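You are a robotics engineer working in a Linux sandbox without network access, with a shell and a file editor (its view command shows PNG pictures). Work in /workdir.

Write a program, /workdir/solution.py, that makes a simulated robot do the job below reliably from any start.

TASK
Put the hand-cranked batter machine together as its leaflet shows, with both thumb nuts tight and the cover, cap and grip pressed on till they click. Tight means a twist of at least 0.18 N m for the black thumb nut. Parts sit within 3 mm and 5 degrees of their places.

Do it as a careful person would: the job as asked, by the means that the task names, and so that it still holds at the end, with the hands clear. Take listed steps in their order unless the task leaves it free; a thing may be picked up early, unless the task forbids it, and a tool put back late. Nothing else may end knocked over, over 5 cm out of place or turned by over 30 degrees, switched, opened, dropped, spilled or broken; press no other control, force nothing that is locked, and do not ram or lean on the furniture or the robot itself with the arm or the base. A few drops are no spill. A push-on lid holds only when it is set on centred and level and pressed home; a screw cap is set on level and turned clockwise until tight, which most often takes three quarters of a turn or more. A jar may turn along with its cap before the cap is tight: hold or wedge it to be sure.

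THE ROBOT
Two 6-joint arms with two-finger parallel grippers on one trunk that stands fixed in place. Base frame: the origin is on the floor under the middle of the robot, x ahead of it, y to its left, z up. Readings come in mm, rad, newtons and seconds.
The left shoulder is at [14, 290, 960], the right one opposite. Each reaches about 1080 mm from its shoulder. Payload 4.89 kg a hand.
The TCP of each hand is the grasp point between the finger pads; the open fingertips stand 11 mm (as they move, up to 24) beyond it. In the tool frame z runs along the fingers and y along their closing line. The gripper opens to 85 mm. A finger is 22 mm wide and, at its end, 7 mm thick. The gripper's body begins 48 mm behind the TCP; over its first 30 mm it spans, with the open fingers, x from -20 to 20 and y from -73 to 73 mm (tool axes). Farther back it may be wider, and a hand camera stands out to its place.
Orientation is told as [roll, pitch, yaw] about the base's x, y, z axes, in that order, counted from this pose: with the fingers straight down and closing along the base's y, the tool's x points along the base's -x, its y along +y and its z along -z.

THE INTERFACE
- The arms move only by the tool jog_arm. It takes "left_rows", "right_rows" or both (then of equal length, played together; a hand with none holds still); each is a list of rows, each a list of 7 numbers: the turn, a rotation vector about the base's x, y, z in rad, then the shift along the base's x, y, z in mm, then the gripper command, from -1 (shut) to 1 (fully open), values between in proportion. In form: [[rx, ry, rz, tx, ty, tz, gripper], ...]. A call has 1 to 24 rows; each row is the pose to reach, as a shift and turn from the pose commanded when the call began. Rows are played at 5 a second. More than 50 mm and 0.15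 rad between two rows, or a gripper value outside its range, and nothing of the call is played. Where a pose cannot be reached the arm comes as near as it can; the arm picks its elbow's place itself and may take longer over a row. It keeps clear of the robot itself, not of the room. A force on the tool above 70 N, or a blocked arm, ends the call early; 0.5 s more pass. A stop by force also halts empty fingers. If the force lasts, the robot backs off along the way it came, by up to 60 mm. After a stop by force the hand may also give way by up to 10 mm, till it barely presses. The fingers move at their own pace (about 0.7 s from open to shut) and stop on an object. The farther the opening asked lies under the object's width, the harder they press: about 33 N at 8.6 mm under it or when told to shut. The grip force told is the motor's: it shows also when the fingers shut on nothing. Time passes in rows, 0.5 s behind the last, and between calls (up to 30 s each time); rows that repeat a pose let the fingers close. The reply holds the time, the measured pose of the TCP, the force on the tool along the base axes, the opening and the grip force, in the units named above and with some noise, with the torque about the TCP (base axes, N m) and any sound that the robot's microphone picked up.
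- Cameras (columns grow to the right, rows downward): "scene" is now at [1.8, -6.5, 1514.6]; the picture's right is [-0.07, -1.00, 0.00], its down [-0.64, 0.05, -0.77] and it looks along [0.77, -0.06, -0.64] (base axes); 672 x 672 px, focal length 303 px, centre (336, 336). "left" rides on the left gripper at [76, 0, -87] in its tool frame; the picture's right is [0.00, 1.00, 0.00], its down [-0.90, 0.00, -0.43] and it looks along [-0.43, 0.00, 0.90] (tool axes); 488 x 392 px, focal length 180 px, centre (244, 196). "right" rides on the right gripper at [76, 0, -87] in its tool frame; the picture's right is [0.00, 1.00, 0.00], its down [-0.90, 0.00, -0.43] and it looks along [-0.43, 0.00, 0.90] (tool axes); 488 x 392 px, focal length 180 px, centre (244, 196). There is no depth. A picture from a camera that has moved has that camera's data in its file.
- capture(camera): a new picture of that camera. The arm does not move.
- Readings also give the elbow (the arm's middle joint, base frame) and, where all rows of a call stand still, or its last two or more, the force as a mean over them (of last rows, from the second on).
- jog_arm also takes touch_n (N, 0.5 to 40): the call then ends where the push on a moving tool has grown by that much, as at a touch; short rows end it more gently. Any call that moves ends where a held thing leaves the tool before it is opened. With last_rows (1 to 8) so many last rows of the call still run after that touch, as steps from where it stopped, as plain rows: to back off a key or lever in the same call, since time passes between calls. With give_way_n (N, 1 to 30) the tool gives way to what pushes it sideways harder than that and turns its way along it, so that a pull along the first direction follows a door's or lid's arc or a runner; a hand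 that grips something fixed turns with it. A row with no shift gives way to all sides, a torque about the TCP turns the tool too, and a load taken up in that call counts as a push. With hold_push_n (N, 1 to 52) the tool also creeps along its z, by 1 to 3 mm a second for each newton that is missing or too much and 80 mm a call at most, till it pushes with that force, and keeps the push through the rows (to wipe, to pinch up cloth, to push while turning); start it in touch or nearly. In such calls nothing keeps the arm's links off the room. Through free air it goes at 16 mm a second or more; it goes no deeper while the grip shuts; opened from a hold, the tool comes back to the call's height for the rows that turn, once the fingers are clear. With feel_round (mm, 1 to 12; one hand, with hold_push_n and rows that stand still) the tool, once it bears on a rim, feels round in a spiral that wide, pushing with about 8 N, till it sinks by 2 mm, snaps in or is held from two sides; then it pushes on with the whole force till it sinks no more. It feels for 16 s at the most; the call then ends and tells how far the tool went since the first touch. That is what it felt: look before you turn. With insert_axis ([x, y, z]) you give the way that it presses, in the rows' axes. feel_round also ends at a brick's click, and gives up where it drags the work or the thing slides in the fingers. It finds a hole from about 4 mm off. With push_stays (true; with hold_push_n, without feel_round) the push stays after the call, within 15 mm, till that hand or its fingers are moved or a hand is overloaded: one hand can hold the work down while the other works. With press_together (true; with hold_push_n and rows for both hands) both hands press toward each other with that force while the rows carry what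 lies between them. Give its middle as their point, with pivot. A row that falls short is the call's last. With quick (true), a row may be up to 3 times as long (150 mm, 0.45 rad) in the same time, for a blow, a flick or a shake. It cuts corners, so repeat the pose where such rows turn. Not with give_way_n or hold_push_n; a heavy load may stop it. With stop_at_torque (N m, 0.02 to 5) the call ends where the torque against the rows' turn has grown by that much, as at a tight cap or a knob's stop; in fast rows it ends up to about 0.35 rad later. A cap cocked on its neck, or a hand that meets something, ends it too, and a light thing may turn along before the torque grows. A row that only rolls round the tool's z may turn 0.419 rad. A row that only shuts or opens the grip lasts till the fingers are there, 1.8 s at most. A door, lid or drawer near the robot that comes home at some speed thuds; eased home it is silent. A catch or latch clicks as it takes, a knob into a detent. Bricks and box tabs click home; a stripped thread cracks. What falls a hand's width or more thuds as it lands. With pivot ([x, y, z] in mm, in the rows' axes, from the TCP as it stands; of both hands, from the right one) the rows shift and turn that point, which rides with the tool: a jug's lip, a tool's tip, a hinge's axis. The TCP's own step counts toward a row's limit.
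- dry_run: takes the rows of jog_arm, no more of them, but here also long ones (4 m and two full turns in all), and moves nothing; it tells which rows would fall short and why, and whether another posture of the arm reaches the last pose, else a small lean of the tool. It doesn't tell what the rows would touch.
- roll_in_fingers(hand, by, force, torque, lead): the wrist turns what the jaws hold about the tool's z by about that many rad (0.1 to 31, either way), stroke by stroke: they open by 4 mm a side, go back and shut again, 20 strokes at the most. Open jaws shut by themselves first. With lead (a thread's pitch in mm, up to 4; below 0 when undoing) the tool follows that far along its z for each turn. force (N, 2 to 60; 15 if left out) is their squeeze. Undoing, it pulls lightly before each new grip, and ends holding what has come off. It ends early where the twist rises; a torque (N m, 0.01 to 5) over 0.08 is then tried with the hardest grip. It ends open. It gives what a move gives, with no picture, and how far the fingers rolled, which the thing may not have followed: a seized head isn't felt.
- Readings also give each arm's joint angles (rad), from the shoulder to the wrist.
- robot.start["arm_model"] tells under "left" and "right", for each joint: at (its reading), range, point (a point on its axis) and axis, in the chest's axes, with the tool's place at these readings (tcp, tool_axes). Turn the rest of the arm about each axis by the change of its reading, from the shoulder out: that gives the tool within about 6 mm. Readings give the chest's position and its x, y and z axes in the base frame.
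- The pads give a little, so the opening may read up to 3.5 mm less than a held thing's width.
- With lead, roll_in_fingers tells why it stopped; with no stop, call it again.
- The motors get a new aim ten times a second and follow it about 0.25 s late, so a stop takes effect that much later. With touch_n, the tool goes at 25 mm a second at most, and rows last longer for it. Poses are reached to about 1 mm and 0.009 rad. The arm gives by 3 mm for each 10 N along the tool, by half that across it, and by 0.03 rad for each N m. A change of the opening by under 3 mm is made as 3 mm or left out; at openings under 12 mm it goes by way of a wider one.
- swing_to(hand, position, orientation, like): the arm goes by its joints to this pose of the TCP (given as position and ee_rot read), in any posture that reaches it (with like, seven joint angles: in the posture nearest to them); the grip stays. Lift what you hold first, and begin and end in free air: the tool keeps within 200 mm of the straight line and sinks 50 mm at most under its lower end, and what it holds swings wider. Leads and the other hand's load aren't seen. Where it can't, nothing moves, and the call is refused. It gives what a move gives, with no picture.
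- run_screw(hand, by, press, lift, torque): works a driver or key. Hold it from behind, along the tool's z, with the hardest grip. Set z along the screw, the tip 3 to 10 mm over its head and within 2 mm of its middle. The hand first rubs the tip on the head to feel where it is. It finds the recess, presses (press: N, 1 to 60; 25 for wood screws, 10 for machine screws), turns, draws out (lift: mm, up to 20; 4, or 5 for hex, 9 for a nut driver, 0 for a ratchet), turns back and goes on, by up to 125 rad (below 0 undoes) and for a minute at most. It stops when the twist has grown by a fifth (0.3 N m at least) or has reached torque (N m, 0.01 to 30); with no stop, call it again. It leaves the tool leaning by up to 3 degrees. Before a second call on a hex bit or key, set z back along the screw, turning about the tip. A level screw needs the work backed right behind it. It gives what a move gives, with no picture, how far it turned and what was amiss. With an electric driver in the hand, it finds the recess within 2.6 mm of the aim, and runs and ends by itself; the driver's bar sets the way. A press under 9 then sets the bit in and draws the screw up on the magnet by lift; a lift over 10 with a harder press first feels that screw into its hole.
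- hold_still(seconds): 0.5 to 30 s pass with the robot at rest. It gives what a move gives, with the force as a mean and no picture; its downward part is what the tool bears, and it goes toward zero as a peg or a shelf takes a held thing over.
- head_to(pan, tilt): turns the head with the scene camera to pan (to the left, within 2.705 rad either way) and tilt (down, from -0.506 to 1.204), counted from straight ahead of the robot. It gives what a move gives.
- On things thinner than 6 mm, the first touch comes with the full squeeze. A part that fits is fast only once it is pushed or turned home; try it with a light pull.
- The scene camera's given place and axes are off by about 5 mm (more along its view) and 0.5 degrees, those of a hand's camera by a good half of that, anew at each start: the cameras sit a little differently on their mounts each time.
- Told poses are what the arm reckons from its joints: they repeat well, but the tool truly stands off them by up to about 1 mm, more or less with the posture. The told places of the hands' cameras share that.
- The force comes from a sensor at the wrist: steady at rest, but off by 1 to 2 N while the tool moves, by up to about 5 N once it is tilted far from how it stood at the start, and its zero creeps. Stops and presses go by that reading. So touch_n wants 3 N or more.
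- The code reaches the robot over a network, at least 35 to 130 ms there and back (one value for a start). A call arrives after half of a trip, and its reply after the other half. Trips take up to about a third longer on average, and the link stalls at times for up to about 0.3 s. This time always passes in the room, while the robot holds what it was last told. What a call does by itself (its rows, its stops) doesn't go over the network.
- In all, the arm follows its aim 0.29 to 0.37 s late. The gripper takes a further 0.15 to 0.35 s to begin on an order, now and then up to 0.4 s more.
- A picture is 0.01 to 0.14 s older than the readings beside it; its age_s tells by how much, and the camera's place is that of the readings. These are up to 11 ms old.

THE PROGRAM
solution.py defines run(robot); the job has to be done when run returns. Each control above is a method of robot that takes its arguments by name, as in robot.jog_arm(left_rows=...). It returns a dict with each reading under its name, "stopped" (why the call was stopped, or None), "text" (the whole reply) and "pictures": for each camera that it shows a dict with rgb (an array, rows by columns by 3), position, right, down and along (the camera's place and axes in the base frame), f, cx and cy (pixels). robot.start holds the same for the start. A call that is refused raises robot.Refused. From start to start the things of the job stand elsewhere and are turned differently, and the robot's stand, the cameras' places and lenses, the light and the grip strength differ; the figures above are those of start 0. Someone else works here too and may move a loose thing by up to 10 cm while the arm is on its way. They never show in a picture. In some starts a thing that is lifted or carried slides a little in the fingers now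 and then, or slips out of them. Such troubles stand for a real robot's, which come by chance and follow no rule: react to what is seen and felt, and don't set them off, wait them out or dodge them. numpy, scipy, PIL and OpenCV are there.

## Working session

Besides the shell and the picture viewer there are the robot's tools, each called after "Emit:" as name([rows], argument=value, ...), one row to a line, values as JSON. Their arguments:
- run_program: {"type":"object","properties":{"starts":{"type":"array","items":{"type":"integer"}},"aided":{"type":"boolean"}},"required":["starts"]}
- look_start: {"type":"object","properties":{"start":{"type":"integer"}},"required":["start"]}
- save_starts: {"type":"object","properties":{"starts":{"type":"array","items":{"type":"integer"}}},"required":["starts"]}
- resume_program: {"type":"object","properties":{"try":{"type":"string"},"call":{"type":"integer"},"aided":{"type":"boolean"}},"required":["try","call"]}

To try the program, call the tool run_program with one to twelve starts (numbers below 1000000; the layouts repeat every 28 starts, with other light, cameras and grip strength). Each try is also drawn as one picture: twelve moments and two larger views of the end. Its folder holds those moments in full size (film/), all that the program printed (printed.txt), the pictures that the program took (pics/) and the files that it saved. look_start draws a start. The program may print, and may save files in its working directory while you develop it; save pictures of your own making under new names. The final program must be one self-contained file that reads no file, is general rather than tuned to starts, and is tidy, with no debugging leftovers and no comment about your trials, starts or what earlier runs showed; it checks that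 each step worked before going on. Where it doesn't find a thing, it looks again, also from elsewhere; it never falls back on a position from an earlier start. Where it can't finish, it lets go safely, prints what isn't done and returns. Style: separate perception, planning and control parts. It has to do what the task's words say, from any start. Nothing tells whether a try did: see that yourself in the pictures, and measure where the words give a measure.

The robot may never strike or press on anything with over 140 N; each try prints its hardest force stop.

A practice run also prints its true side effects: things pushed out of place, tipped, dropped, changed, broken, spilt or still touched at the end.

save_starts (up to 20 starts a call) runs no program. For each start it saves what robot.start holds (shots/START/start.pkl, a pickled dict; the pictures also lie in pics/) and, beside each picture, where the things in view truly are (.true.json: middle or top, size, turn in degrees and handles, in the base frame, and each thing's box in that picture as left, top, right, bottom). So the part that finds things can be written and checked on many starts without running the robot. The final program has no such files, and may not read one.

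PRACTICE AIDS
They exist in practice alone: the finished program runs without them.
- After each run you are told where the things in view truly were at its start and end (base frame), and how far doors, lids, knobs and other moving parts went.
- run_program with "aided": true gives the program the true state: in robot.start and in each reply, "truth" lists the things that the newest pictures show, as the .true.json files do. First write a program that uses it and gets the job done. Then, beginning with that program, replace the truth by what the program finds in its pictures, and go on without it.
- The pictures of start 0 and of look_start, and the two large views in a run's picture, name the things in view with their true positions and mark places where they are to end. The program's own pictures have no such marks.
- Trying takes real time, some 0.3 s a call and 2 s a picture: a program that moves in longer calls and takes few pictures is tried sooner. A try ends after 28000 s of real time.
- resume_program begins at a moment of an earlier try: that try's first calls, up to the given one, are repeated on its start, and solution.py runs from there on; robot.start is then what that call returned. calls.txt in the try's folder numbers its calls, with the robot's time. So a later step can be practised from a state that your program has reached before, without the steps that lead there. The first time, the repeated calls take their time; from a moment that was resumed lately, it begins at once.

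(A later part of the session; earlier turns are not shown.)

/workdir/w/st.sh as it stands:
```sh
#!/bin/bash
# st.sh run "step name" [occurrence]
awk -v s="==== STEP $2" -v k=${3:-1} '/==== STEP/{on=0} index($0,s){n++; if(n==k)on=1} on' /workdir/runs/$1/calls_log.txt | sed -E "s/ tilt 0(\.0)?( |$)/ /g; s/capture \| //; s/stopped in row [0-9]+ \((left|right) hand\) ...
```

Emit:
run_program(starts=[0,1,2,3,4,5,6,7,8,9,10,11], aided=true)

```text
start 0: the program ran to its end; ended at 630 s after 259 calls; force stops 0; side effects: none; picture: runs/018_start0/film.png
truly, at the start (base frame, mm): batter machine stand middle [790.0, -27.0, 813.0], turned -84.0 degrees; enamel batter bowl middle [708.0, 271.0, 786.0], turned -113.0 degrees; gear bridge middle [933.0, 213.0, 762.0], turned -92.0 degrees; paddle beater middle [917.0, -322.0, 809.0], turned -112.0 degrees; small gear middle [679.0, -235.0, 746.0], turned -64.0 degrees; paddle beater middle [887.0, -397.0, 809.0], turned -112.0 degrees; small gear middle [853.0, -212.0, 746.0], turned -83.0 degrees; large gear middle [645.0, -322.0, 764.0], turned -113.0 degrees; crank arm middle [658.0, 107.0, 755.0], turned -77.0 degrees; black thumb nut middle [649.0, 5.0, 748.0], turned -107.0 degrees; black thumb nut middle [670.0, -82.0, 748.0], turned -91.0 degrees; gear cover middle [758.0, -367.0, 754.0], turned -90.0 degrees; wooden crank grip middle [658.0, -161.0, 758.0], turned -108.0 degrees
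truly, at the end (base frame, mm): batter machine stand middle [791.0, -26.0, 813.0], turned -84.0 degrees; enamel batter bowl middle [790.0, -27.0, 802.0], turned -169.0 degrees; gear bridge middle [791.0, -27.0, 874.0], turned -85.0 degrees; paddle beater middle [788.0, 14.0, 839.0], turned -85.0 degrees; small gear middle [679.0, -235.0, 746.0], turned -64.0 degrees; paddle beater middle [887.0, -397.0, 809.0], turned -112.0 degrees; small gear middle [853.0, -212.0, 746.0], turned -83.0 degrees; large gear middle [645.0, -322.0, 764.0], turned -113.0 degrees; crank arm middle [658.0, 107.0, 755.0], turned -77.0 degrees; black thumb nut middle [781.0, 77.0, 882.0], turned -173.0 degrees; black thumb nut middle [801.0, -130.0, 882.0], turned -115.0 degrees; gear cover middle [758.0, -367.0, 754.0], turned -90.0 degrees; wooden crank grip middle [658.0, -161.0, 758.0], turned -108.0 degrees
left thumb nut: its thread doesn't take
left beater: it isn't where it was
right beater: it isn't where it was
right beater: it isn't where it was
right beater: it isn't where it was
Stopped: the right beater failed 3 times
Not done: right beater, left small gear, right small gear, large gear, cover, crank, cap, grip
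real time 884 cpu 101

start 1: the program ran to its end; ended at 153 s after 72 calls; force stops 2, the hardest at 116 N; side effects: cm bridge is still touched; cm nut1 is still touched; picture: runs/018_start1/film.png
truly, at the start (base frame, mm): batter machine stand middle [790.0, -32.0, 813.0], turned -110.0 degrees; enamel batter bowl middle [738.0, 290.0, 786.0], turned -77.0 degrees; gear bridge middle [908.0, 252.0, 762.0], turned -88.0 degrees; paddle beater middle [936.0, -300.0, 809.0], turned -112.0 degrees; small gear middle [624.0, -194.0, 746.0], turned -70.0 degrees; paddle beater middle [906.0, -375.0, 809.0], turned -112.0 degrees; small gear middle [688.0, -209.0, 746.0], turned -89.0 degrees; large gear middle [667.0, -301.0, 764.0], turned -107.0 degrees; crank arm middle [639.0, 118.0, 755.0], turned -88.0 degrees; black thumb nut middle [649.0, 20.0, 748.0], turned -91.0 degrees; black thumb nut middle [650.0, -47.0, 748.0], turned -107.0 degrees; gear cover middle [798.0, -376.0, 754.0], turned -93.0 degrees; red hub cap middle [932.0, -149.0, 747.0], turned -86.0 degrees; wooden crank grip middle [646.0, -124.0, 758.0], turned -82.0 degrees
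truly, at the end (base frame, mm): batter machine stand middle [717.0, -67.0, 813.0], turned -70.0 degrees; enamel batter bowl middle [717.0, -68.0, 802.0], turned -89.0 degrees; gear bridge middle [717.0, -66.0, 875.0], turned -70.0 degrees; paddle beater middle [936.0, -300.0, 809.0], turned -112.0 degrees; small gear middle [624.0, -194.0, 746.0], turned -70.0 degrees; paddle beater middle [906.0, -375.0, 809.0], turned -112.0 degrees; small gear middle [688.0, -209.0, 746.0], turned -89.0 degrees; large gear middle [667.0, -301.0, 764.0], turned -107.0 degrees; crank arm middle [639.0, 118.0, 755.0], turned -88.0 degrees; black thumb nut middle [682.0, 31.0, 890.0], turned -102.0 degrees; black thumb nut middle [628.0, -58.0, 748.0], turned -127.0 degrees; gear cover middle [798.0, -376.0, 754.0], turned -93.0 degrees; wooden crank grip middle [646.0, -124.0, 758.0], turned -82.0 degrees; drying rest middle [908.0, 252.0, 746.0], turned -88.0 degrees; batter machine leaflet middle [1099.0, 0.0, 873.0], turned -93.0 degrees
left thumb nut: its thread doesn't take
Stopped: the hand didn't get there
Stopped: the hand didn't get there
Not done: left thumb nut, right thumb nut, left beater, right beater, left small gear, right small gear, large gear, cover, crank, cap, grip
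real time 276 cpu 33

start 2: the program did not end by itself; ended at 94 s after 45 calls; force stops 0; side effects: cm bridge is still touched; picture: runs/018_start2/film.png
truly, at the start (base frame, mm): batter machine stand middle [800.0, -39.0, 813.0], turned -85.0 degrees; enamel batter bowl middle [728.0, 260.0, 786.0], turned -88.0 degrees; gear bridge middle [909.0, 251.0, 762.0], turned -103.0 degrees; paddle beater middle [901.0, -312.0, 809.0], turned -97.0 degrees; small gear middle [668.0, -221.0, 746.0], turned -90.0 degrees; paddle beater middle [892.0, -393.0, 809.0], turned -97.0 degrees; small gear middle [739.0, -236.0, 746.0], turned -96.0 degrees; large gear middle [638.0, -296.0, 764.0], turned -74.0 degrees; crank arm middle [635.0, 121.0, 755.0], turned -110.0 degrees; black thumb nut middle [619.0, 9.0, 748.0], turned -114.0 degrees; black thumb nut middle [676.0, -71.0, 748.0], turned -81.0 degrees; gear cover middle [729.0, -376.0, 754.0], turned -86.0 degrees; red hub cap middle [696.0, -147.0, 747.0], turned -100.0 degrees; wooden crank grip middle [642.0, -154.0, 758.0], turned -114.0 degrees; drying rest middle [909.0, 251.0, 746.0], turned -103.0 degrees; beater holder middle [897.0, -353.0, 792.0], turned -97.0 degrees
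truly, at the end (base frame, mm): batter machine stand middle [800.0, -39.0, 813.0], turned -85.0 degrees; enamel batter bowl middle [799.0, -40.0, 802.0], turned -156.0 degrees; gear bridge middle [800.0, -40.0, 875.0], turned -85.0 degrees; paddle beater middle [901.0, -312.0, 809.0], turned -97.0 degrees; small gear middle [668.0, -221.0, 746.0], turned -90.0 degrees; paddle beater middle [892.0, -393.0, 809.0], turned -97.0 degrees; small gear middle [739.0, -236.0, 746.0], turned -96.0 degrees; large gear middle [638.0, -296.0, 764.0], turned -74.0 degrees; crank arm middle [635.0, 121.0, 755.0], turned -110.0 degrees; black thumb nut middle [619.0, 9.0, 748.0], turned -114.0 degrees; black thumb nut middle [676.0, -71.0, 748.0], turned -81.0 degrees; gear cover middle [729.0, -376.0, 754.0], turned -86.0 degrees; red hub cap middle [696.0, -147.0, 747.0], turned -100.0 degrees; wooden crank grip middle [642.0, -154.0, 758.0], turned -114.0 degrees; batter machine leaflet middle [1117.0, -55.0, 873.0], turned -82.0 degrees; drying rest middle [910.0, 250.0, 746.0], turned -103.0 degrees

start 3: the program ran to its end; ended at 162 s after 75 calls; force stops 2, the hardest at 95 N; side effects: cm bridge is still touched; cm nut1 is still touched; picture: runs/018_start3/film.png
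truly, at the start (base frame, mm): batter machine stand middle [756.0, -25.0, 813.0], turned -90.0 degrees; enamel batter bowl middle [687.0, 260.0, 786.0], turned -100.0 degrees; gear bridge middle [890.0, 253.0, 762.0], turned -72.0 degrees; paddle beater middle [998.0, -322.0, 809.0], turned -90.0 degrees; small gear middle [652.0, -190.0, 746.0], turned -75.0 degrees; paddle beater middle [998.0, -403.0, 809.0], turned -90.0 degrees; small gear middle [744.0, -205.0, 746.0], turned -75.0 degrees; large gear middle [680.0, -329.0, 764.0], turned -114.0 degrees; crank arm middle [642.0, 109.0, 755.0], turned -68.0 degrees; black thumb nut middle [653.0, 19.0, 748.0], turned -101.0 degrees; black thumb nut middle [626.0, -71.0, 748.0], turned -86.0 degrees; gear cover middle [895.0, -255.0, 754.0], turned -81.0 degrees; red hub cap middle [885.0, -142.0, 747.0], turned -73.0 degrees; wooden crank grip middle [633.0, -130.0, 758.0], turned -82.0 degrees
truly, at the end (base frame, mm): batter machine stand middle [709.0, -64.0, 813.0], turned -60.0 degrees; enamel batter bowl middle [709.0, -65.0, 802.0], turned -116.0 degrees; gear bridge middle [710.0, -64.0, 874.0], turned -60.0 degrees; paddle beater middle [998.0, -322.0, 809.0], turned -90.0 degrees; small gear middle [652.0, -190.0, 746.0], turned -75.0 degrees; paddle beater middle [998.0, -403.0, 809.0], turned -90.0 degrees; small gear middle [744.0, -205.0, 746.0], turned -75.0 degrees; large gear middle [680.0, -329.0, 764.0], turned -114.0 degrees; crank arm middle [642.0, 109.0, 755.0], turned -68.0 degrees; black thumb nut middle [658.0, 26.0, 890.0], turned -104.0 degrees; black thumb nut middle [622.0, -74.0, 748.0], turned -88.0 degrees; gear cover middle [895.0, -255.0, 754.0], turned -81.0 degrees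; wooden crank grip middle [633.0, -130.0, 758.0], turned -82.0 degrees; drying rest middle [890.0, 253.0, 746.0], turned -72.0 degrees
left thumb nut: its thread doesn't take
Stopped: the hand didn't get there
Stopped: the hand didn't get there
Not done: left thumb nut, right thumb nut, left beater, right beater, left small gear, right small gear, large gear, cover, crank, cap, grip
real time 298 cpu 32

start 4: the program ran to its end; ended at 155 s after 72 calls; force stops 2, the hardest at 108 N; side effects: cm bridge is still touched; cm nut1 is still touched; picture: runs/018_start4/film.png
truly, at the start (base frame, mm): batter machine stand middle [772.0, -30.0, 813.0], turned -77.0 degrees; enamel batter bowl middle [706.0, 231.0, 786.0], turned -74.0 degrees; gear bridge middle [875.0, 263.0, 762.0], turned -90.0 degrees; paddle beater middle [976.0, -289.0, 809.0], turned -88.0 degrees; small gear middle [640.0, -183.0, 746.0], turned -69.0 degrees; paddle beater middle [978.0, -370.0, 809.0], turned -88.0 degrees; small gear middle [700.0, -230.0, 746.0], turned -77.0 degrees; large gear middle [674.0, -339.0, 764.0], turned -107.0 degrees; crank arm middle [619.0, 74.0, 755.0], turned -79.0 degrees; black thumb nut middle [651.0, -6.0, 748.0], turned -92.0 degrees; black thumb nut middle [634.0, -66.0, 748.0], turned -77.0 degrees; gear cover middle [833.0, -305.0, 754.0], turned -93.0 degrees; red hub cap middle [923.0, -205.0, 747.0], turned -71.0 degrees; wooden crank grip middle [638.0, -116.0, 758.0], turned -82.0 degrees
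truly, at the end (base frame, mm): batter machine stand middle [730.0, -71.0, 813.0], turned -46.0 degrees; enamel batter bowl middle [730.0, -71.0, 802.0], turned -62.0 degrees; gear bridge middle [730.0, -71.0, 875.0], turned -46.0 degrees; paddle beater middle [976.0, -289.0, 809.0], turned -88.0 degrees; small gear middle [640.0, -183.0, 746.0], turned -69.0 degrees; paddle beater middle [978.0, -370.0, 809.0], turned -88.0 degrees; small gear middle [700.0, -230.0, 746.0], turned -77.0 degrees; large gear middle [674.0, -339.0, 764.0], turned -107.0 degrees; crank arm middle [619.0, 74.0, 755.0], turned -79.0 degrees; black thumb nut middle [658.0, 4.0, 890.0], turned -104.0 degrees; black thumb nut middle [625.0, -77.0, 748.0], turned -86.0 degrees; gear cover middle [833.0, -305.0, 754.0], turned -93.0 degrees; red hub cap middle [923.0, -205.0, 747.0], turned -71.0 degrees; wooden crank grip middle [638.0, -116.0, 758.0], turned -82.0 degrees; drying rest middle [875.0, 263.0, 746.0], turned -90.0 degrees; batter machine leaflet middle [1079.0, 34.0, 873.0], turned -94.0 degrees
left thumb nut: its thread doesn't take
Stopped: the hand didn't get there
Stopped: the hand didn't get there
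Not done: left thumb nut, right thumb nut, left beater, right beater, left small gear, right small gear, large gear, cover, crank, cap, grip
real time 279 cpu 31

start 5: the program ran to its end; ended at 149 s after 72 calls; force stops 2, the hardest at 93 N; side effects: cm bridge is still touched; cm nut1 is still touched; picture: runs/018_start5/film.png
truly, at the start (base frame, mm): batter machine stand middle [765.0, -35.0, 813.0], turned -81.0 degrees; enamel batter bowl middle [690.0, 238.0, 786.0], turned -93.0 degrees; gear bridge middle [903.0, 259.0, 762.0], turned -107.0 degrees; paddle beater middle [944.0, -342.0, 809.0], turned -84.0 degrees; small gear middle [635.0, -203.0, 746.0], turned -93.0 degrees; paddle beater middle [953.0, -423.0, 809.0], turned -84.0 degrees; small gear middle [696.0, -208.0, 746.0], turned -80.0 degrees; large gear middle [641.0, -295.0, 764.0], turned -69.0 degrees; crank arm middle [650.0, 87.0, 755.0], turned -89.0 degrees; black thumb nut middle [638.0, 9.0, 748.0], turned -94.0 degrees; black thumb nut middle [628.0, -60.0, 748.0], turned -88.0 degrees; gear cover middle [773.0, -319.0, 754.0], turned -62.0 degrees; red hub cap middle [922.0, -187.0, 747.0], turned -85.0 degrees; wooden crank grip middle [641.0, -156.0, 758.0], turned -86.0 degrees
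truly, at the end (base frame, mm): batter machine stand middle [715.0, -61.0, 813.0], turned -49.0 degrees; enamel batter bowl middle [714.0, -62.0, 802.0], turned -86.0 degrees; gear bridge middle [715.0, -61.0, 874.0], turned -50.0 degrees; paddle beater middle [944.0, -342.0, 809.0], turned -84.0 degrees; small gear middle [635.0, -203.0, 746.0], turned -93.0 degrees; paddle beater middle [953.0, -423.0, 809.0], turned -84.0 degrees; small gear middle [696.0, -208.0, 746.0], turned -80.0 degrees; large gear middle [641.0, -295.0, 764.0], turned -69.0 degrees; crank arm middle [647.0, 87.0, 755.0], turned -94.0 degrees; black thumb nut middle [647.0, 18.0, 890.0], turned -104.0 degrees; black thumb nut middle [616.0, -70.0, 748.0], turned -93.0 degrees; gear cover middle [773.0, -319.0, 754.0], turned -62.0 degrees; red hub cap middle [922.0, -187.0, 747.0], turned -85.0 degrees; wooden crank grip middle [641.0, -156.0, 758.0], turned -86.0 degrees; drying rest middle [903.0, 259.0, 746.0], turned -107.0 degrees
left thumb nut: its thread doesn't take
Stopped: the hand didn't get there
Stopped: the hand didn't get there
Not done: left thumb nut, right thumb nut, left beater, right beater, left small gear, right small gear, large gear, cover, crank, cap, grip
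real time 267 cpu 32

start 6: the program ran to its end; ended at 779 s after 317 calls; force stops 0; side effects: none; picture: runs/018_start6/film.png
truly, at the start (base frame, mm): batter machine stand middle [763.0, -2.0, 813.0], turned -90.0 degrees; enamel batter bowl middle [709.0, 260.0, 786.0], turned -78.0 degrees; gear bridge middle [900.0, 213.0, 762.0], turned -92.0 degrees; paddle beater middle [881.0, -335.0, 809.0], turned -95.0 degrees; small gear middle [630.0, -199.0, 746.0], turned -82.0 degrees; paddle beater middle [875.0, -416.0, 809.0], turned -95.0 degrees; small gear middle [787.0, -164.0, 746.0], turned -89.0 degrees; large gear middle [685.0, -329.0, 764.0], turned -84.0 degrees; crank arm middle [613.0, 106.0, 755.0], turned -102.0 degrees; black thumb nut middle [654.0, -1.0, 748.0], turned -103.0 degrees; black thumb nut middle [653.0, -56.0, 748.0], turned -101.0 degrees; gear cover middle [898.0, -207.0, 754.0], turned -77.0 degrees; red hub cap middle [699.0, -242.0, 747.0], turned -122.0 degrees; wooden crank grip middle [605.0, -53.0, 758.0], turned -94.0 degrees; beater holder middle [878.0, -376.0, 792.0], turned -95.0 degrees; samovar urn middle [786.0, -695.0, 796.0], turned -90.0 degrees
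truly, at the end (base frame, mm): batter machine stand middle [766.0, -2.0, 813.0], turned -91.0 degrees; enamel batter bowl middle [766.0, -3.0, 802.0], turned -110.0 degrees; gear bridge middle [766.0, -2.0, 874.0], turned -91.0 degrees; paddle beater middle [881.0, -335.0, 809.0], turned -95.0 degrees; small gear middle [630.0, -199.0, 746.0], turned -82.0 degrees; paddle beater middle [875.0, -416.0, 809.0], turned -95.0 degrees; small gear middle [787.0, -164.0, 746.0], turned -89.0 degrees; large gear middle [685.0, -329.0, 764.0], turned -84.0 degrees; crank arm middle [613.0, 106.0, 755.0], turned -102.0 degrees; black thumb nut middle [767.0, 102.0, 882.0], turned -148.0 degrees; black thumb nut middle [765.0, -106.0, 882.0], turned -124.0 degrees; gear cover middle [898.0, -207.0, 754.0], turned -77.0 degrees; red hub cap middle [699.0, -242.0, 747.0], turned -122.0 degrees; wooden crank grip middle [605.0, -53.0, 758.0], turned -94.0 degrees; beater holder middle [878.0, -376.0, 792.0], turned -95.0 degrees
left thumb nut: its thread doesn't take
left thumb nut: its thread doesn't take
right thumb nut: its thread doesn't take
left beater: it isn't where it was
left beater: it isn't where it was
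left beater: it isn't where it was
Stopped: the left beater failed 3 times
Not done: left beater, right beater, left small gear, right small gear, large gear, cover, crank, cap, grip
real time 1097 cpu 117

start 7: the program ran to its end; ended at 380 s after 164 calls; force stops 0; side effects: none; picture: runs/018_start7/film.png
truly, at the start (base frame, mm): batter machine stand middle [806.0, -52.0, 813.0], turned -92.0 degrees; enamel batter bowl middle [680.0, 216.0, 786.0], turned -88.0 degrees; gear bridge middle [877.0, 276.0, 762.0], turned -86.0 degrees; paddle beater middle [919.0, -241.0, 809.0], turned -103.0 degrees; small gear middle [665.0, -203.0, 746.0], turned -106.0 degrees; paddle beater middle [901.0, -321.0, 809.0], turned -103.0 degrees; small gear middle [721.0, -228.0, 746.0], turned -88.0 degrees; large gear middle [675.0, -348.0, 764.0], turned -100.0 degrees; crank arm middle [701.0, 24.0, 755.0], turned -95.0 degrees; black thumb nut middle [690.0, -117.0, 748.0], turned -93.0 degrees; black thumb nut middle [622.0, -6.0, 748.0], turned -91.0 degrees; gear cover middle [765.0, -331.0, 754.0], turned -88.0 degrees; red hub cap middle [812.0, -238.0, 747.0], turned -118.0 degrees; wooden crank grip middle [627.0, -122.0, 758.0], turned -76.0 degrees
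truly, at the end (base frame, mm): batter machine stand middle [815.0, -44.0, 813.0], turned -97.0 degrees; enamel batter bowl middle [814.0, -45.0, 802.0], turned -63.0 degrees; gear bridge middle [814.0, -44.0, 874.0], turned -97.0 degrees; paddle beater middle [919.0, -241.0, 809.0], turned -103.0 degrees; small gear middle [665.0, -203.0, 746.0], turned -106.0 degrees; paddle beater middle [901.0, -321.0, 809.0], turned -103.0 degrees; small gear middle [721.0, -228.0, 746.0], turned -88.0 degrees; large gear middle [675.0, -348.0, 764.0], turned -100.0 degrees; crank arm middle [701.0, 24.0, 755.0], turned -95.0 degrees; black thumb nut middle [690.0, -117.0, 748.0], turned -93.0 degrees; black thumb nut middle [616.0, -11.0, 748.0], turned -93.0 degrees; gear cover middle [765.0, -331.0, 754.0], turned -88.0 degrees; red hub cap middle [812.0, -238.0, 747.0], turned -118.0 degrees; wooden crank grip middle [627.0, -122.0, 758.0], turned -76.0 degrees
left thumb nut: its thread doesn't take
left thumb nut: its thread doesn't take
left thumb nut: its thread doesn't take
Stopped: the left thumb nut failed 3 times
Not done: left thumb nut, right thumb nut, left beater, right beater, left small gear, right small gear, large gear, cover, crank, cap, grip
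real time 584 cpu 67

start 8: the program ran to its end; ended at 372 s after 164 calls; force stops 0; side effects: none; picture: runs/018_start8/film.png
truly, at the start (base frame, mm): batter machine stand middle [805.0, -35.0, 813.0], turned -100.0 degrees; enamel batter bowl middle [685.0, 239.0, 786.0], turned -82.0 degrees; gear bridge middle [910.0, 274.0, 762.0], turned -95.0 degrees; paddle beater middle [944.0, -313.0, 809.0], turned -70.0 degrees; small gear middle [631.0, -216.0, 746.0], turned -62.0 degrees; paddle beater middle [972.0, -389.0, 809.0], turned -70.0 degrees; small gear middle [705.0, -225.0, 746.0], turned -73.0 degrees; large gear middle [636.0, -297.0, 764.0], turned -70.0 degrees; crank arm middle [620.0, 76.0, 755.0], turned -89.0 degrees; black thumb nut middle [672.0, -4.0, 748.0], turned -74.0 degrees; black thumb nut middle [652.0, -53.0, 748.0], turned -101.0 degrees; gear cover middle [775.0, -358.0, 754.0], turned -100.0 degrees; red hub cap middle [851.0, -248.0, 747.0], turned -108.0 degrees; wooden crank grip middle [636.0, -161.0, 758.0], turned -112.0 degrees; drying rest middle [910.0, 274.0, 746.0], turned -95.0 degrees
truly, at the end (base frame, mm): batter machine stand middle [789.0, -30.0, 813.0], turned -93.0 degrees; enamel batter bowl middle [789.0, -29.0, 802.0], turned -53.0 degrees; gear bridge middle [790.0, -29.0, 874.0], turned -93.0 degrees; paddle beater middle [944.0, -313.0, 809.0], turned -70.0 degrees; small gear middle [631.0, -216.0, 746.0], turned -62.0 degrees; paddle beater middle [972.0, -389.0, 809.0], turned -70.0 degrees; small gear middle [705.0, -225.0, 746.0], turned -73.0 degrees; large gear middle [636.0, -297.0, 764.0], turned -70.0 degrees; crank arm middle [620.0, 76.0, 755.0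], turned -89.0 degrees; black thumb nut middle [784.0, -134.0, 890.0], turned 177.0 degrees; black thumb nut middle [795.0, 74.0, 882.0], turned 164.0 degrees; gear cover middle [775.0, -358.0, 754.0], turned -100.0 degrees; red hub cap middle [851.0, -248.0, 747.0], turned -108.0 degrees; wooden crank grip middle [636.0, -161.0, 758.0], turned -112.0 degrees
left thumb nut: its thread doesn't take
REFUSED jog_arm row 1 steps farther than a row can; nothing moved
Stopped: row 1 steps farther than a row can; nothing moved
Not done: right thumb nut, left beater, right beater, left small gear, right small gear, large gear, cover, crank, cap, grip
real time 565 cpu 51

start 9: the program ran to its end; ended at 370 s after 160 calls; force stops 0; side effects: none; picture: runs/018_start9/film.png
truly, at the start (base frame, mm): batter machine stand middle [791.0, -33.0, 813.0], turned -81.0 degrees; enamel batter bowl middle [715.0, 231.0, 786.0], turned -89.0 degrees; gear bridge middle [880.0, 265.0, 762.0], turned -94.0 degrees; paddle beater middle [902.0, -335.0, 809.0], turned -62.0 degrees; small gear middle [680.0, -239.0, 746.0], turned -70.0 degrees; paddle beater middle [940.0, -407.0, 809.0], turned -62.0 degrees; small gear middle [757.0, -202.0, 746.0], turned -82.0 degrees; large gear middle [652.0, -332.0, 764.0], turned -115.0 degrees; crank arm middle [667.0, 76.0, 755.0], turned -101.0 degrees; black thumb nut middle [649.0, -12.0, 748.0], turned -88.0 degrees; black thumb nut middle [660.0, -65.0, 748.0], turned -72.0 degrees; gear cover middle [757.0, -352.0, 754.0], turned -78.0 degrees; red hub cap middle [805.0, -233.0, 747.0], turned -127.0 degrees; wooden crank grip middle [654.0, -120.0, 758.0], turned -91.0 degrees; beater holder middle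 [921.0, -371.0, 792.0], turned -62.0 degrees; drying rest middle [880.0, 265.0, 746.0], turned -94.0 degrees
truly, at the end (base frame, mm): batter machine stand middle [793.0, -32.0, 813.0], turned -82.0 degrees; enamel batter bowl middle [792.0, -32.0, 802.0], turned -157.0 degrees; gear bridge middle [792.0, -32.0, 874.0], turned -83.0 degrees; paddle beater middle [902.0, -335.0, 809.0], turned -62.0 degrees; small gear middle [680.0, -239.0, 746.0], turned -70.0 degrees; paddle beater middle [940.0, -407.0, 809.0], turned -62.0 degrees; small gear middle [757.0, -202.0, 746.0], turned -82.0 degrees; large gear middle [652.0, -332.0, 764.0], turned -115.0 degrees; crank arm middle [667.0, 76.0, 755.0], turned -101.0 degrees; black thumb nut middle [649.0, -10.0, 748.0], turned -90.0 degrees; black thumb nut middle [660.0, -65.0, 748.0], turned -72.0 degrees; gear cover middle [757.0, -352.0, 754.0], turned -78.0 degrees; wooden crank grip middle [654.0, -120.0, 758.0], turned -91.0 degrees
left thumb nut: its thread doesn't take
left thumb nut: its thread doesn't take
left thumb nut: its thread doesn't take
Stopped: the left thumb nut failed 3 times
Not done: left thumb nut, right thumb nut, left beater, right beater, left small gear, right small gear, large gear, cover, crank, cap, grip
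real time 596 cpu 65

start 10: the program ran to its end; ended at 497 s after 207 calls; force stops 0; side effects: none; picture: runs/018_start10/film.png
truly, at the start (base frame, mm): batter machine stand middle [823.0, -25.0, 813.0], turned -95.0 degrees; enamel batter bowl middle [740.0, 216.0, 786.0], turned -84.0 degrees; gear bridge middle [905.0, 260.0, 762.0], turned -88.0 degrees; paddle beater middle [956.0, -325.0, 809.0], turned -73.0 degrees; small gear middle [704.0, -100.0, 746.0], turned -103.0 degrees; paddle beater middle [980.0, -403.0, 809.0], turned -73.0 degrees; small gear middle [659.0, -233.0, 746.0], turned -97.0 degrees; large gear middle [648.0, -319.0, 764.0], turned -109.0 degrees; crank arm middle [703.0, 68.0, 755.0], turned -69.0 degrees; black thumb nut middle [700.0, -33.0, 748.0], turned -70.0 degrees; black thumb nut middle [613.0, 7.0, 748.0], turned -77.0 degrees; gear cover middle [798.0, -344.0, 754.0], turned -75.0 degrees; red hub cap middle [868.0, -204.0, 747.0], turned -78.0 degrees; wooden crank grip middle [653.0, -77.0, 758.0], turned -84.0 degrees; drying rest middle [905.0, 260.0, 746.0], turned -88.0 degrees; samovar urn middle [786.0, -695.0, 796.0], turned -90.0 degrees
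truly, at the end (base frame, mm): batter machine stand middle [823.0, -25.0, 813.0], turned -95.0 degrees; enamel batter bowl middle [822.0, -25.0, 802.0], turned -55.0 degrees; gear bridge middle [823.0, -25.0, 874.0], turned -95.0 degrees; paddle beater middle [956.0, -325.0, 809.0], turned -73.0 degrees; small gear middle [704.0, -100.0, 746.0], turned -103.0 degrees; paddle beater middle [980.0, -403.0, 809.0], turned -73.0 degrees; small gear middle [659.0, -233.0, 746.0], turned -97.0 degrees; large gear middle [648.0, -319.0, 764.0], turned -109.0 degrees; crank arm middle [703.0, 68.0, 755.0], turned -69.0 degrees; black thumb nut middle [832.0, 79.0, 882.0], turned -112.0 degrees; black thumb nut middle [613.0, 7.0, 748.0], turned -75.0 degrees; gear cover middle [798.0, -344.0, 754.0], turned -75.0 degrees; wooden crank grip middle [653.0, -77.0, 758.0], turned -84.0 degrees
right thumb nut: its thread doesn't take
right thumb nut: its thread doesn't take
right thumb nut: its thread doesn't take
Stopped: the right thumb nut failed 3 times
Not done: right thumb nut, left beater, right beater, left small gear, right small gear, large gear, cover, crank, cap, grip
real time 797 cpu 72

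start 11: the program ran to its end; ended at 177 s after 71 calls; force stops 0; side effects: none; picture: runs/018_start11/film.png
truly, at the start (base frame, mm): batter machine stand middle [782.0, -22.0, 813.0], turned -89.0 degrees; enamel batter bowl middle [699.0, 274.0, 786.0], turned -77.0 degrees; gear bridge middle [926.0, 110.0, 762.0], turned -82.0 degrees; paddle beater middle [922.0, -321.0, 809.0], turned -62.0 degrees; small gear middle [634.0, -210.0, 746.0], turned -87.0 degrees; paddle beater middle [960.0, -392.0, 809.0], turned -62.0 degrees; small gear middle [742.0, -185.0, 746.0], turned -84.0 degrees; large gear middle [654.0, -319.0, 764.0], turned -120.0 degrees; crank arm middle [659.0, 68.0, 755.0], turned -111.0 degrees; black thumb nut middle [652.0, -9.0, 748.0], turned -121.0 degrees; black thumb nut middle [667.0, -69.0, 748.0], turned -97.0 degrees; gear cover middle [760.0, -334.0, 754.0], turned -85.0 degrees; red hub cap middle [913.0, -122.0, 747.0], turned -110.0 degrees; wooden crank grip middle [684.0, -215.0, 758.0], turned -114.0 degrees; beater holder middle [941.0, -357.0, 792.0], turned -62.0 degrees
truly, at the end (base frame, mm): batter machine stand middle [782.0, -22.0, 813.0], turned -89.0 degrees; enamel batter bowl middle [782.0, -23.0, 802.0], turned -123.0 degrees; gear bridge middle [915.0, 97.0, 762.0], turned -84.0 degrees; paddle beater middle [922.0, -321.0, 809.0], turned -62.0 degrees; small gear middle [634.0, -210.0, 746.0], turned -87.0 degrees; paddle beater middle [960.0, -392.0, 809.0], turned -62.0 degrees; small gear middle [742.0, -185.0, 746.0], turned -84.0 degrees; large gear middle [654.0, -319.0, 764.0], turned -120.0 degrees; crank arm middle [659.0, 68.0, 755.0], turned -111.0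 degrees; black thumb nut middle [652.0, -9.0, 748.0], turned -121.0 degrees; black thumb nut middle [667.0, -69.0, 748.0], turned -97.0 degrees; gear cover middle [760.0, -334.0, 754.0], turned -85.0 degrees; wooden crank grip middle [684.0, -215.0, 758.0], turned -114.0 degrees
bridge: it slipped out of the fingers
Stopped: nowhere to be seen: stand
Not done: bridge, left thumb nut, right thumb nut, left beater, right beater, left small gear, right small gear, large gear, cover, crank, cap, grip
real time 277 cpu 68
```

```bash
cd /workdir; bash w/st.sh 018_start1 "left thumb nut" 1 170 | sed -n '17,42p' | grep -v "  or "; echo; bash w/st.sh 018_start11 "bridge" 1 200 | sed -n '7,20p'; bash w/st.sh 018_start11 "bridge" 2 200 | grep "found stand"; echo; tail -3 runs/018_start2/calls_log.txt | cut -c1-200; cat runs/018_start2/printed.txt | tail -3; ls runs/018_start2; grep -h "sight beater" runs/017*/calls_log.txt runs/018_start[06]/calls_log.txt
```

```text
   sight bridge 790.1 -33.5 864.0 yaw -109.8 q 0.67 moved 0.5
   goal 825.4 64.3 874.0 yaw 40.2 tool 825.4 64.2 902.6 yaw -19.8 
#58 114s l n1  p 824.9,64.1,938.2 r -0.004,-0.002,-0.346 F -0.3,-1.3,-0.5 T 0.17,-0.05,-0.01 w28.1 
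#59 115s l n2  p 824.8,64.1,929.9 r -0.004,-0.002,-0.346 F -0.8,-0.9,0.7 T 0.13,-0.13,0 w28.1 
#60 118s l n11 touch_=5.0 p 825.5,64.4,909.8 r -0.002,-0.002,-0.346 F -0.4,-0.6,-0.3 T 0.14,-0.06,0 w28.1 {'touch'}
   gap [ 0.2  0.1 -0.3]
#61 TRUE 825,66 z881 yaw -51 | TRUE 650,-47 z740 yaw -107 
   carried nut 825.1 64.7 881.4 yaw 40.2 tilt 0.3 -> 825.7 64.5 881.5 yaw 40.2 tilt 0.3 n 106 from 58 to 59
#62 123s l n19 hold_p=5.0 p 824.5,64,909.3 r 0,0,-2.545 F -4.5,0.7,5.8 T 0.06,0,0.02 w28.1 
#63 124s l n3 touch_=5.0 p 824.5,64.1,909.3 r 0,-0.002,-2.545 F -3.6,0.3,0.6 T 0.02,-0.06,0.02 w28.1 
#64 128s l n17  p 825.7,64.5,910 r -0.007,0.002,-0.344 F -4.3,-0.2,-6.8 T -0.05,0.08,-0.04 w28.1 
#65 133s l n19 hold_p=5.0 p 824.6,64.3,909.5 r -0.004,-0.004,-2.54 F -9,-0.2,4.5 T 0.2,0.15,0 w28.1 
#66 134s l n3 touch_=5.0 p 824.6,64.3,909.5 r -0.005,-0.004,-2.54 F -8.2,-0.4,1 T 0.22,0.12,-0.03 w28.1 
#67 138s l n17  p 826.1,64.4,909.9 r -0.007,0.007,-0.351 F -7.4,0,-6.6 T 0.03,-0.03,-0.05 w28.1 
#68 143s l n19 hold_p=5.0 p 824.8,64.1,909.7 r -0.005,0,-2.548 F -10,1.1,4 T 0.05,0.02,-0.02 w28.1 
#69 144s l n3 touch_=5.0 p 824.8,64.1,909.7 r -0.004,-0.002,-2.548 F -10,0.9,-0.8 T -0.05,-0.09,0.01 w28.1 
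#70 148s l n17  p 826.4,64.3,910 r -0.009,0.019,-0.353 F -7.8,0.6,-2.9 T -0.03,0.1,-0.05 w28.1 
>> left thumb nut: its thread doesn't take
#71 152s l n12  p 682.4,28.5,898.6 r 0.033,-0.028,-0.969 F -0.8,3.7,5.3 T 0.01,0.08,-0.05 w27.4 {'the force on the tool passed its limit at 114 N (the readings are from a
>> Stopped: the hand didn't get there
#72 153s l n5  p 682,28.2,898.4 r 0.046,-0.037,-0.993 F 3.6,4.9,0.1 T -0.17,0.4,-0.06 w28.5 {'the force on the tool passed its limit at 116 N (the readings are from after
>> Stopped: the hand didn't get there
>> Not done: left thumb nut, right thumb nut, left beater, right beater, left small gear, right small gear, large gear, cover, crank, cap, grip
>> real time 276 cpu 33

   sight bridge 925.2 110.5 752.0 yaw -82.2 q 0.68 moved 1.2
#33 69s l n1  p 925,113.2,799.4 r -0.002,-0.178,-1.435 F -0.2,0.6,0.5 T -0.07,-0.02,0 w85.2 
#34 72s l n8 touch_=8.0 p 925,113.6,764.4 r -0.002,-0.178,-1.435 F -0.2,0.1,0.5 T 0.04,-0.03,0.02 w85.2 
#35 74s l n1  p 924.9,113.7,763.7 r -0.002,-0.18,-1.435 F -0.6,0.6,0.3 T -0.15,-0.19,0.03 w74.0 
#36 TRUE 926,110 z752 yaw -82 
   gripped bridge 924.9 111.0 752.0 yaw -82.4 tilt 0.4 q 0.57 nominal 925.2 111.3 752.0 yaw -82.2 tilt 0.4
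#37 75s l n2  p 925,113.8,778.5 r -0.003,-0.178,-1.435 F -0.8,0.6,-2.9 T -0.05,-0.13,0.02 w74.0 
#38 78s l n12  p 902.4,86.2,881 r 0.003,-0.174,-1.45 F -0.3,0.9,0.1 T -0.12,-0.03,0.01 w0.0 {'the held thing left the tool; the commanded pose is now the measured one'}
>> bridge: it slipped out of the fingers
   found stand 0.15 False
   found stand 0.15 False
   found stand 0.15 False

#44 94s l n4 hold_p=7.0 insert=[0, 0, -1] feel_r=4.0 p 799.8,-40.2,874.6 r 0.005,-0.033,-1.482 F 0.4,0,-1.2 T 0.06,0.06,0 w74.0 {'stopped': 'stopped in row 4 (left hand): it sank and bears again, or i
   gap after {'feel_round': 4.0} [-0.6  1.6 -0.2]
#45 capture | TRUE 800,-40 z864 yaw -85 tilt 0
calls.txt
calls_log.txt
film
film.png
pics
printed.txt
solution.py
   sight beater 935.4 -300.2 844.0 yaw -111.6 tilt 0.0 q 0.77 moved 0.2
   sight beater 905.8 -375.5 844.0 yaw -111.6 tilt 0.0 q 0.94 moved 0.3
   sight beater 803.1 4.6 874.0 yaw -109.5 tilt 0.0 q 0.82 moved 0.1
   sight beater 775.8 -71.9 874.0 yaw -109.6 tilt 0.0 q 0.78 moved 0.4
   sight beater 881.9 -335.9 844.0 yaw -94.6 tilt 0.0 q 0.89 moved 0.2
   sight beater 875.7 -416.7 844.0 yaw -94.5 tilt 0.0 q 0.86 moved 0.4
   sight beater 877.5 -418.3 844.0 yaw -94.5 tilt 0.0 q 0.37 moved 2.5
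   sight beater 868.7 -417.7 844.0 yaw -94.6 tilt 0.0 q 0.27 moved 8.3
   sight beater 868.7 -417.1 844.0 yaw -94.6 tilt 0.0 q 0.22 moved 8.4
   sight beater 869.7 -415.3 844.0 yaw -94.5 tilt 0.0 q 0.26 moved 8.2
   sight beater 916.6 -322.2 844.0 yaw -111.9 tilt 0.0 q 0.24 moved 0.4
   sight beater 916.9 -322.1 844.0 yaw -111.9 tilt 0.0 q 0.36 moved 0.2
   sight beater 886.6 -397.2 844.0 yaw -111.8 tilt 0.0 q 0.05 moved 0.4
   sight beater 886.9 -397.4 844.0 yaw -111.7 tilt 0.0 q 0.00 moved 0.5
   sight beater 886.9 -397.5 844.0 yaw -111.9 tilt 0.0 q 0.00 moved 0.4
   sight beater 882.2 -335.6 844.0 yaw -94.6 tilt 0.0 q 0.18 moved 0.2
   sight beater 882.1 -336.1 844.0 yaw -94.4 tilt 0.0 q 0.15 moved 0.4
   sight beater 882.1 -335.8 844.0 yaw -94.5 tilt 0.0 q 0.19 moved 0.1
```

```bash
cd /workdir && grep -B12 "REFUSED" runs/018_start8/calls_log.txt | cut -c1-150; tail -3 runs/018_start2/calls.txt | cut -c1-200; grep -h -A1 "hold_p=5.0" runs/018_start{0,6,10}/calls_log.txt | grep touch | sed -E 's/.* F ([^ ]+) T.* w[0-9.]+/\1/; s/\{.*/T/' | tr '\n' ';'; echo; grep -h "gap" runs/018*/calls_log.txt | sed -E "s/gap after \{\}/P/; s/gap after \{.*\}/F/; s/gap/|/" | tr '\n' ' ' | sed 's/  */ /g'; grep -h "carried" -A1 runs/018*/calls_log.txt | awk '/carried/&&$NF-$(NF-2)>7 || / or /&&$NF-$(NF-2)>15' | cut -c1-170
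```

```text
   carried nut 786.9 -132.9 881.3 yaw -17.1 tilt 0.0 -> 787.5 -133.2 881.4 yaw -17.1 tilt 0.0 n 106 from 78 to 78
     or nut 786.9 -132.9 881.3 yaw -17.1 tilt 0.0 -> 787.4 -133.1 881.4 yaw -17.1 tilt 0.4 n 106 from 78 to 80
#153 356s l n19 hold_p=5.0 insert=[0, 0, -1] p 791.3,-125.6,911 r 0.005,-0.352,-2.107 F 7.5,-6.8,3 T -0.16,0.11,0.08 w28.0 {'left hand out of reach, a
#154 358s l n3 touch_=5.0 p 791.3,-125.6,911 r 0.005,-0.351,-2.108 F 6.7,-4.5,-1.9 T -0.22,0.02,0.07 w28.0 
#155 358s l n22  p 791.3,-125.6,911 r 0.005,-0.351,-2.108 F 6.4,-4.4,-2 T -0.19,0,0.06 w28.0 {'left hand out of reach, approached as fa': 'row 1 (row 
#156 360s l n9 hold_p=5.0 insert=[0, 0, -1] p 789.7,-125.7,910.9 r 0.009,-0.354,-2.133 F 8.3,-9.6,-0.5 T 0.01,0.04,0.1 w28.0 {'left hand out of reach,
#157 361s l n3 touch_=5.0 p 789.6,-125.7,910.9 r 0.009,-0.354,-2.135 F 4.6,-6.9,-4 T -0.07,-0.01,0.06 w28.0 
#158 362s l n13  p 789.6,-125.7,910.9 r 0.009,-0.354,-2.135 F 4.4,-6.6,-3.9 T -0.08,0,0.06 w28.0 {'left hand out of reach, approached as fa': 'row 1 (
#159 363s l n9 hold_p=5.0 insert=[0, 0, -1] p 788.5,-125.7,910.8 r 0.016,-0.354,-2.162 F 6,-9.1,-2.9 T -0.24,0.2,0.04 w28.0 {'left hand out of reach, 
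#160 364s l n3 touch_=5.0 p 788.5,-125.7,910.8 r 0.016,-0.356,-2.162 F 4.5,-5.6,1.3 T -0.14,0.14,0.05 w28.0 {'stopped': 'touch'}
#161 366s l n1  p 788.5,-125.7,910.8 r 0.016,-0.356,-2.162 F 1.3,-0.5,-0.1 T -0.01,0.15,-0.05 w42.0 
#162 367s l n4  p 786.9,-124.9,910.1 r 0.011,-0.293,-2.163 F 0.8,0.4,0.8 T -0.09,0.08,-0.01 w42.0 {'left hand out of reach, approached as fa': 'row 1 
>> REFUSED jog_arm row 1 steps farther than a row can; nothing moved
43 88.2 s jog_arm
44 93.5 s jog_arm
45 93.6 s capture
0.6,2.7,0.9 ;-4,4.3,0.6 ;-3.4,6.2,-1 ;-0.9,0.3,0.3 T;1.1,3.4,-1.5 T;-4,0.1,-1.8 ;-6.1,-2.4,0.2 ;-4.5,-5.1,0.3 ;-4.7,0.8,-0.1 ;-3.3,0,-0.6 ;-6,-2.1,0.4 ;-4.2,0.7,-0.9 ;-5.9,-1.9,-0.7 ;-2,-0.2,-1.3 T;0.5,0.2,-2.1 ;1.3,-0.1,-1.9 ;1.1,0.2,-1.6 ;0.5,2.5,-1 ;0.3,-0.2,0.1 ;4,0.5,-0.7 T;4.5,-1.9,-1.2 T;1.2,3.1,0.2 ;1.3,3.2,0.4 ;-1.7,5,0.7 ;1.4,2.9,0.2 ;0.7,2.3,-0.9 ;-1.9,5.4,-1.3 ;0.9,2.7,-0.7 ;1.3,3.4,-0.8 ;-1.4,8.1,-0.3 ;
 | [0.3 0.6 0.5] | [ 0.3 -0.2 21.8] P [ 0.3 -0.1 21.8] F [ 0.2 2. -0.3] | [-0.5 -0.5 -0.5] | [-0.3 -0.2 3.3] P [-0.5 -0.3 3. ] F [-1. -0.1 -0.2] | [0.1 0.2 3.5] P [-0.3 1.4 -0. ] | [ 0.1 0.1 -0.1] | [ 0.1 -0.3 0.5] | [0.7 0.7 0. ] | [ 0.2 0.1 -0.3] | [0.1 0. 0.2] | [ 0.4 -1.2 20.3] P [ 0.2 -0.9 10. ] F [ 0. -1.2 -3.1] | [ 0.9 -0.8 2.1] P [ 0.6 -0.2 -0.2] | [-0.1 0.3 0.4] | [-0.5 0.2 0.1] | [-0.1 0.5 -0. ] | [ 0.4 -0.3 -0. ] | [-0.5 0.5 0.1] | [ 0.4 0.2 22. ] P [ 0.4 0.4 22. ] F [-0.6 1.6 -0.2] | [0.4 0. 0.1] | [ 0.2 0.6 13.5] P [0.8 0.6 6. ] F [ 1.2 0.2 -0.9] | [-0.6 -0.3 2.5] P [-0.9 -1. 0. ] | [ 0.9 0.2 -0.2] | [ 0.1 -0.1 -0.9] | [-0.7 -0.6 0.1] | [0.2 0.7 0.1] | [ 0.5 0.5 -1.5] | [-0.7 -1. -0.4] | [ 0.5 -1. 0.1] | [ 0.1 -0.7 21.9] P [ 0.2 -0.7 21.9] F [-1. 2.1 -0.3] | [-0.2 -0.2 2.7] P [-0.8 0.1 -0.1] | [-0.6 0.4 -0.3] | [-0.2 0.2 1.9] P [-0.3 0.2 -0.1] | [0.2 0.3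 3.4] P [0. 0.3 3.2] F [-1. 0.4 -0. ] | [-0.7 0.8 2.9] P [-1.1 0.8 0.2] | [0.6 0.6 0.3] | [-0. -0.4 0.1] | [ 0.3 -0.6 -0. ] | [ 0.5 -0.7 0.2] | [ 0.7 -0.3 0.5] | [ 0.7 -0.2 3.1] P [ 0.7 -0.5 3. ] F [ 0.9 -0.9 0.1] | [0.5 0. 0.5] | [ 0.3 -0.5 21.2] P [ 0.3 -0.6 19.5] F [-0.4 -1.4 -0.3] | [ 0. 0.1 -0. ] | [ 0.3 -1. -0.2] | [ 0.3 -0.7 -0.3] | [ 1.2 -0.1 0.5] | [ 0.5 0.5 -0.3] | [ 0.2 -0.9 1.2] P [ 0.2 -0.8 -0.4] | [ 0.5 -0.9 3.2] P [ 0.7 -1.1 3.1] F [ 0.6 -1.6 0.1] | [ 0.5 -0.9 3. ] P [ 0.6 -1. 2.9] F [ 0.5 -1.5 -0.1]      or nut 778.8 76.9 881.5 yaw -54.4 tilt 0.0 -> 781.1 75.9 879.7 yaw -54.5 tilt 1.5 n 99 from 57 to 78
   carried bridge 823.5 -22.9 861.4 yaw -94.8 tilt 0.4 -> 823.2 -23.5 863.0 yaw -94.8 tilt 0.0 n 396 from 266 to 296
   carried bridge 779.8 -60.4 911.5 yaw -77.3 tilt 0.0 -> 779.9 -60.9 909.3 yaw -77.3 tilt 0.0 n 366 from 260 to 285
   carried bowl 772.6 -56.3 889.4 yaw -20.5 tilt 0.7 -> 771.5 -55.5 887.6 yaw -20.8 tilt 0.6 n 310 from 233 to 266
   carried bridge 769.2 -65.3 911.6 yaw -81.0 tilt 0.0 -> 769.3 -66.4 910.4 yaw -80.9 tilt 0.0 n 377 from 270 to 279
     or nut 809.2 52.4 881.6 yaw -92.5 tilt 0.4 -> 811.9 51.7 878.8 yaw -92.5 tilt 1.6 n 104 from 52 to 74
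   carried nut 819.8 54.9 881.8 yaw -20.4 tilt 0.7 -> 819.8 54.9 885.9 yaw -20.4 tilt 0.7 n 119 from 45 to 63
   carried nut 819.1 55.9 910.3 yaw -20.4 tilt 0.7 -> 819.4 55.8 906.7 yaw -20.3 tilt 0.7 n 111 from 48 to 94
   carried nut 815.4 56.5 881.4 yaw -19.1 tilt 0.4 -> 816.6 56.4 881.0 yaw -19.0 tilt 0.4 n 111 from 53 to 62
     or nut 815.4 56.5 881.4 yaw -19.1 tilt 0.4 -> 818.0 55.7 878.6 yaw -19.1 tilt 2.1 n 111 from 62 to 84
   carried bowl 847.4 -56.6 865.5 yaw 20.0 tilt 0.0 -> 847.4 -56.7 859.7 yaw 19.8 tilt 0.0 n 284 from 98 to 232
   carried bridge 805.5 -35.3 863.8 yaw -100.0 tilt 4.1 -> 805.5 -35.6 860.4 yaw -100.0 tilt 3.9 n 377 from 187 to 216
     or bridge 805.5 -35.3 863.8 yaw -100.0 tilt 4.1 -> 805.6 -35.6 863.6 yaw -100.0 tilt 1.1 n 377 from 216 to 258
```

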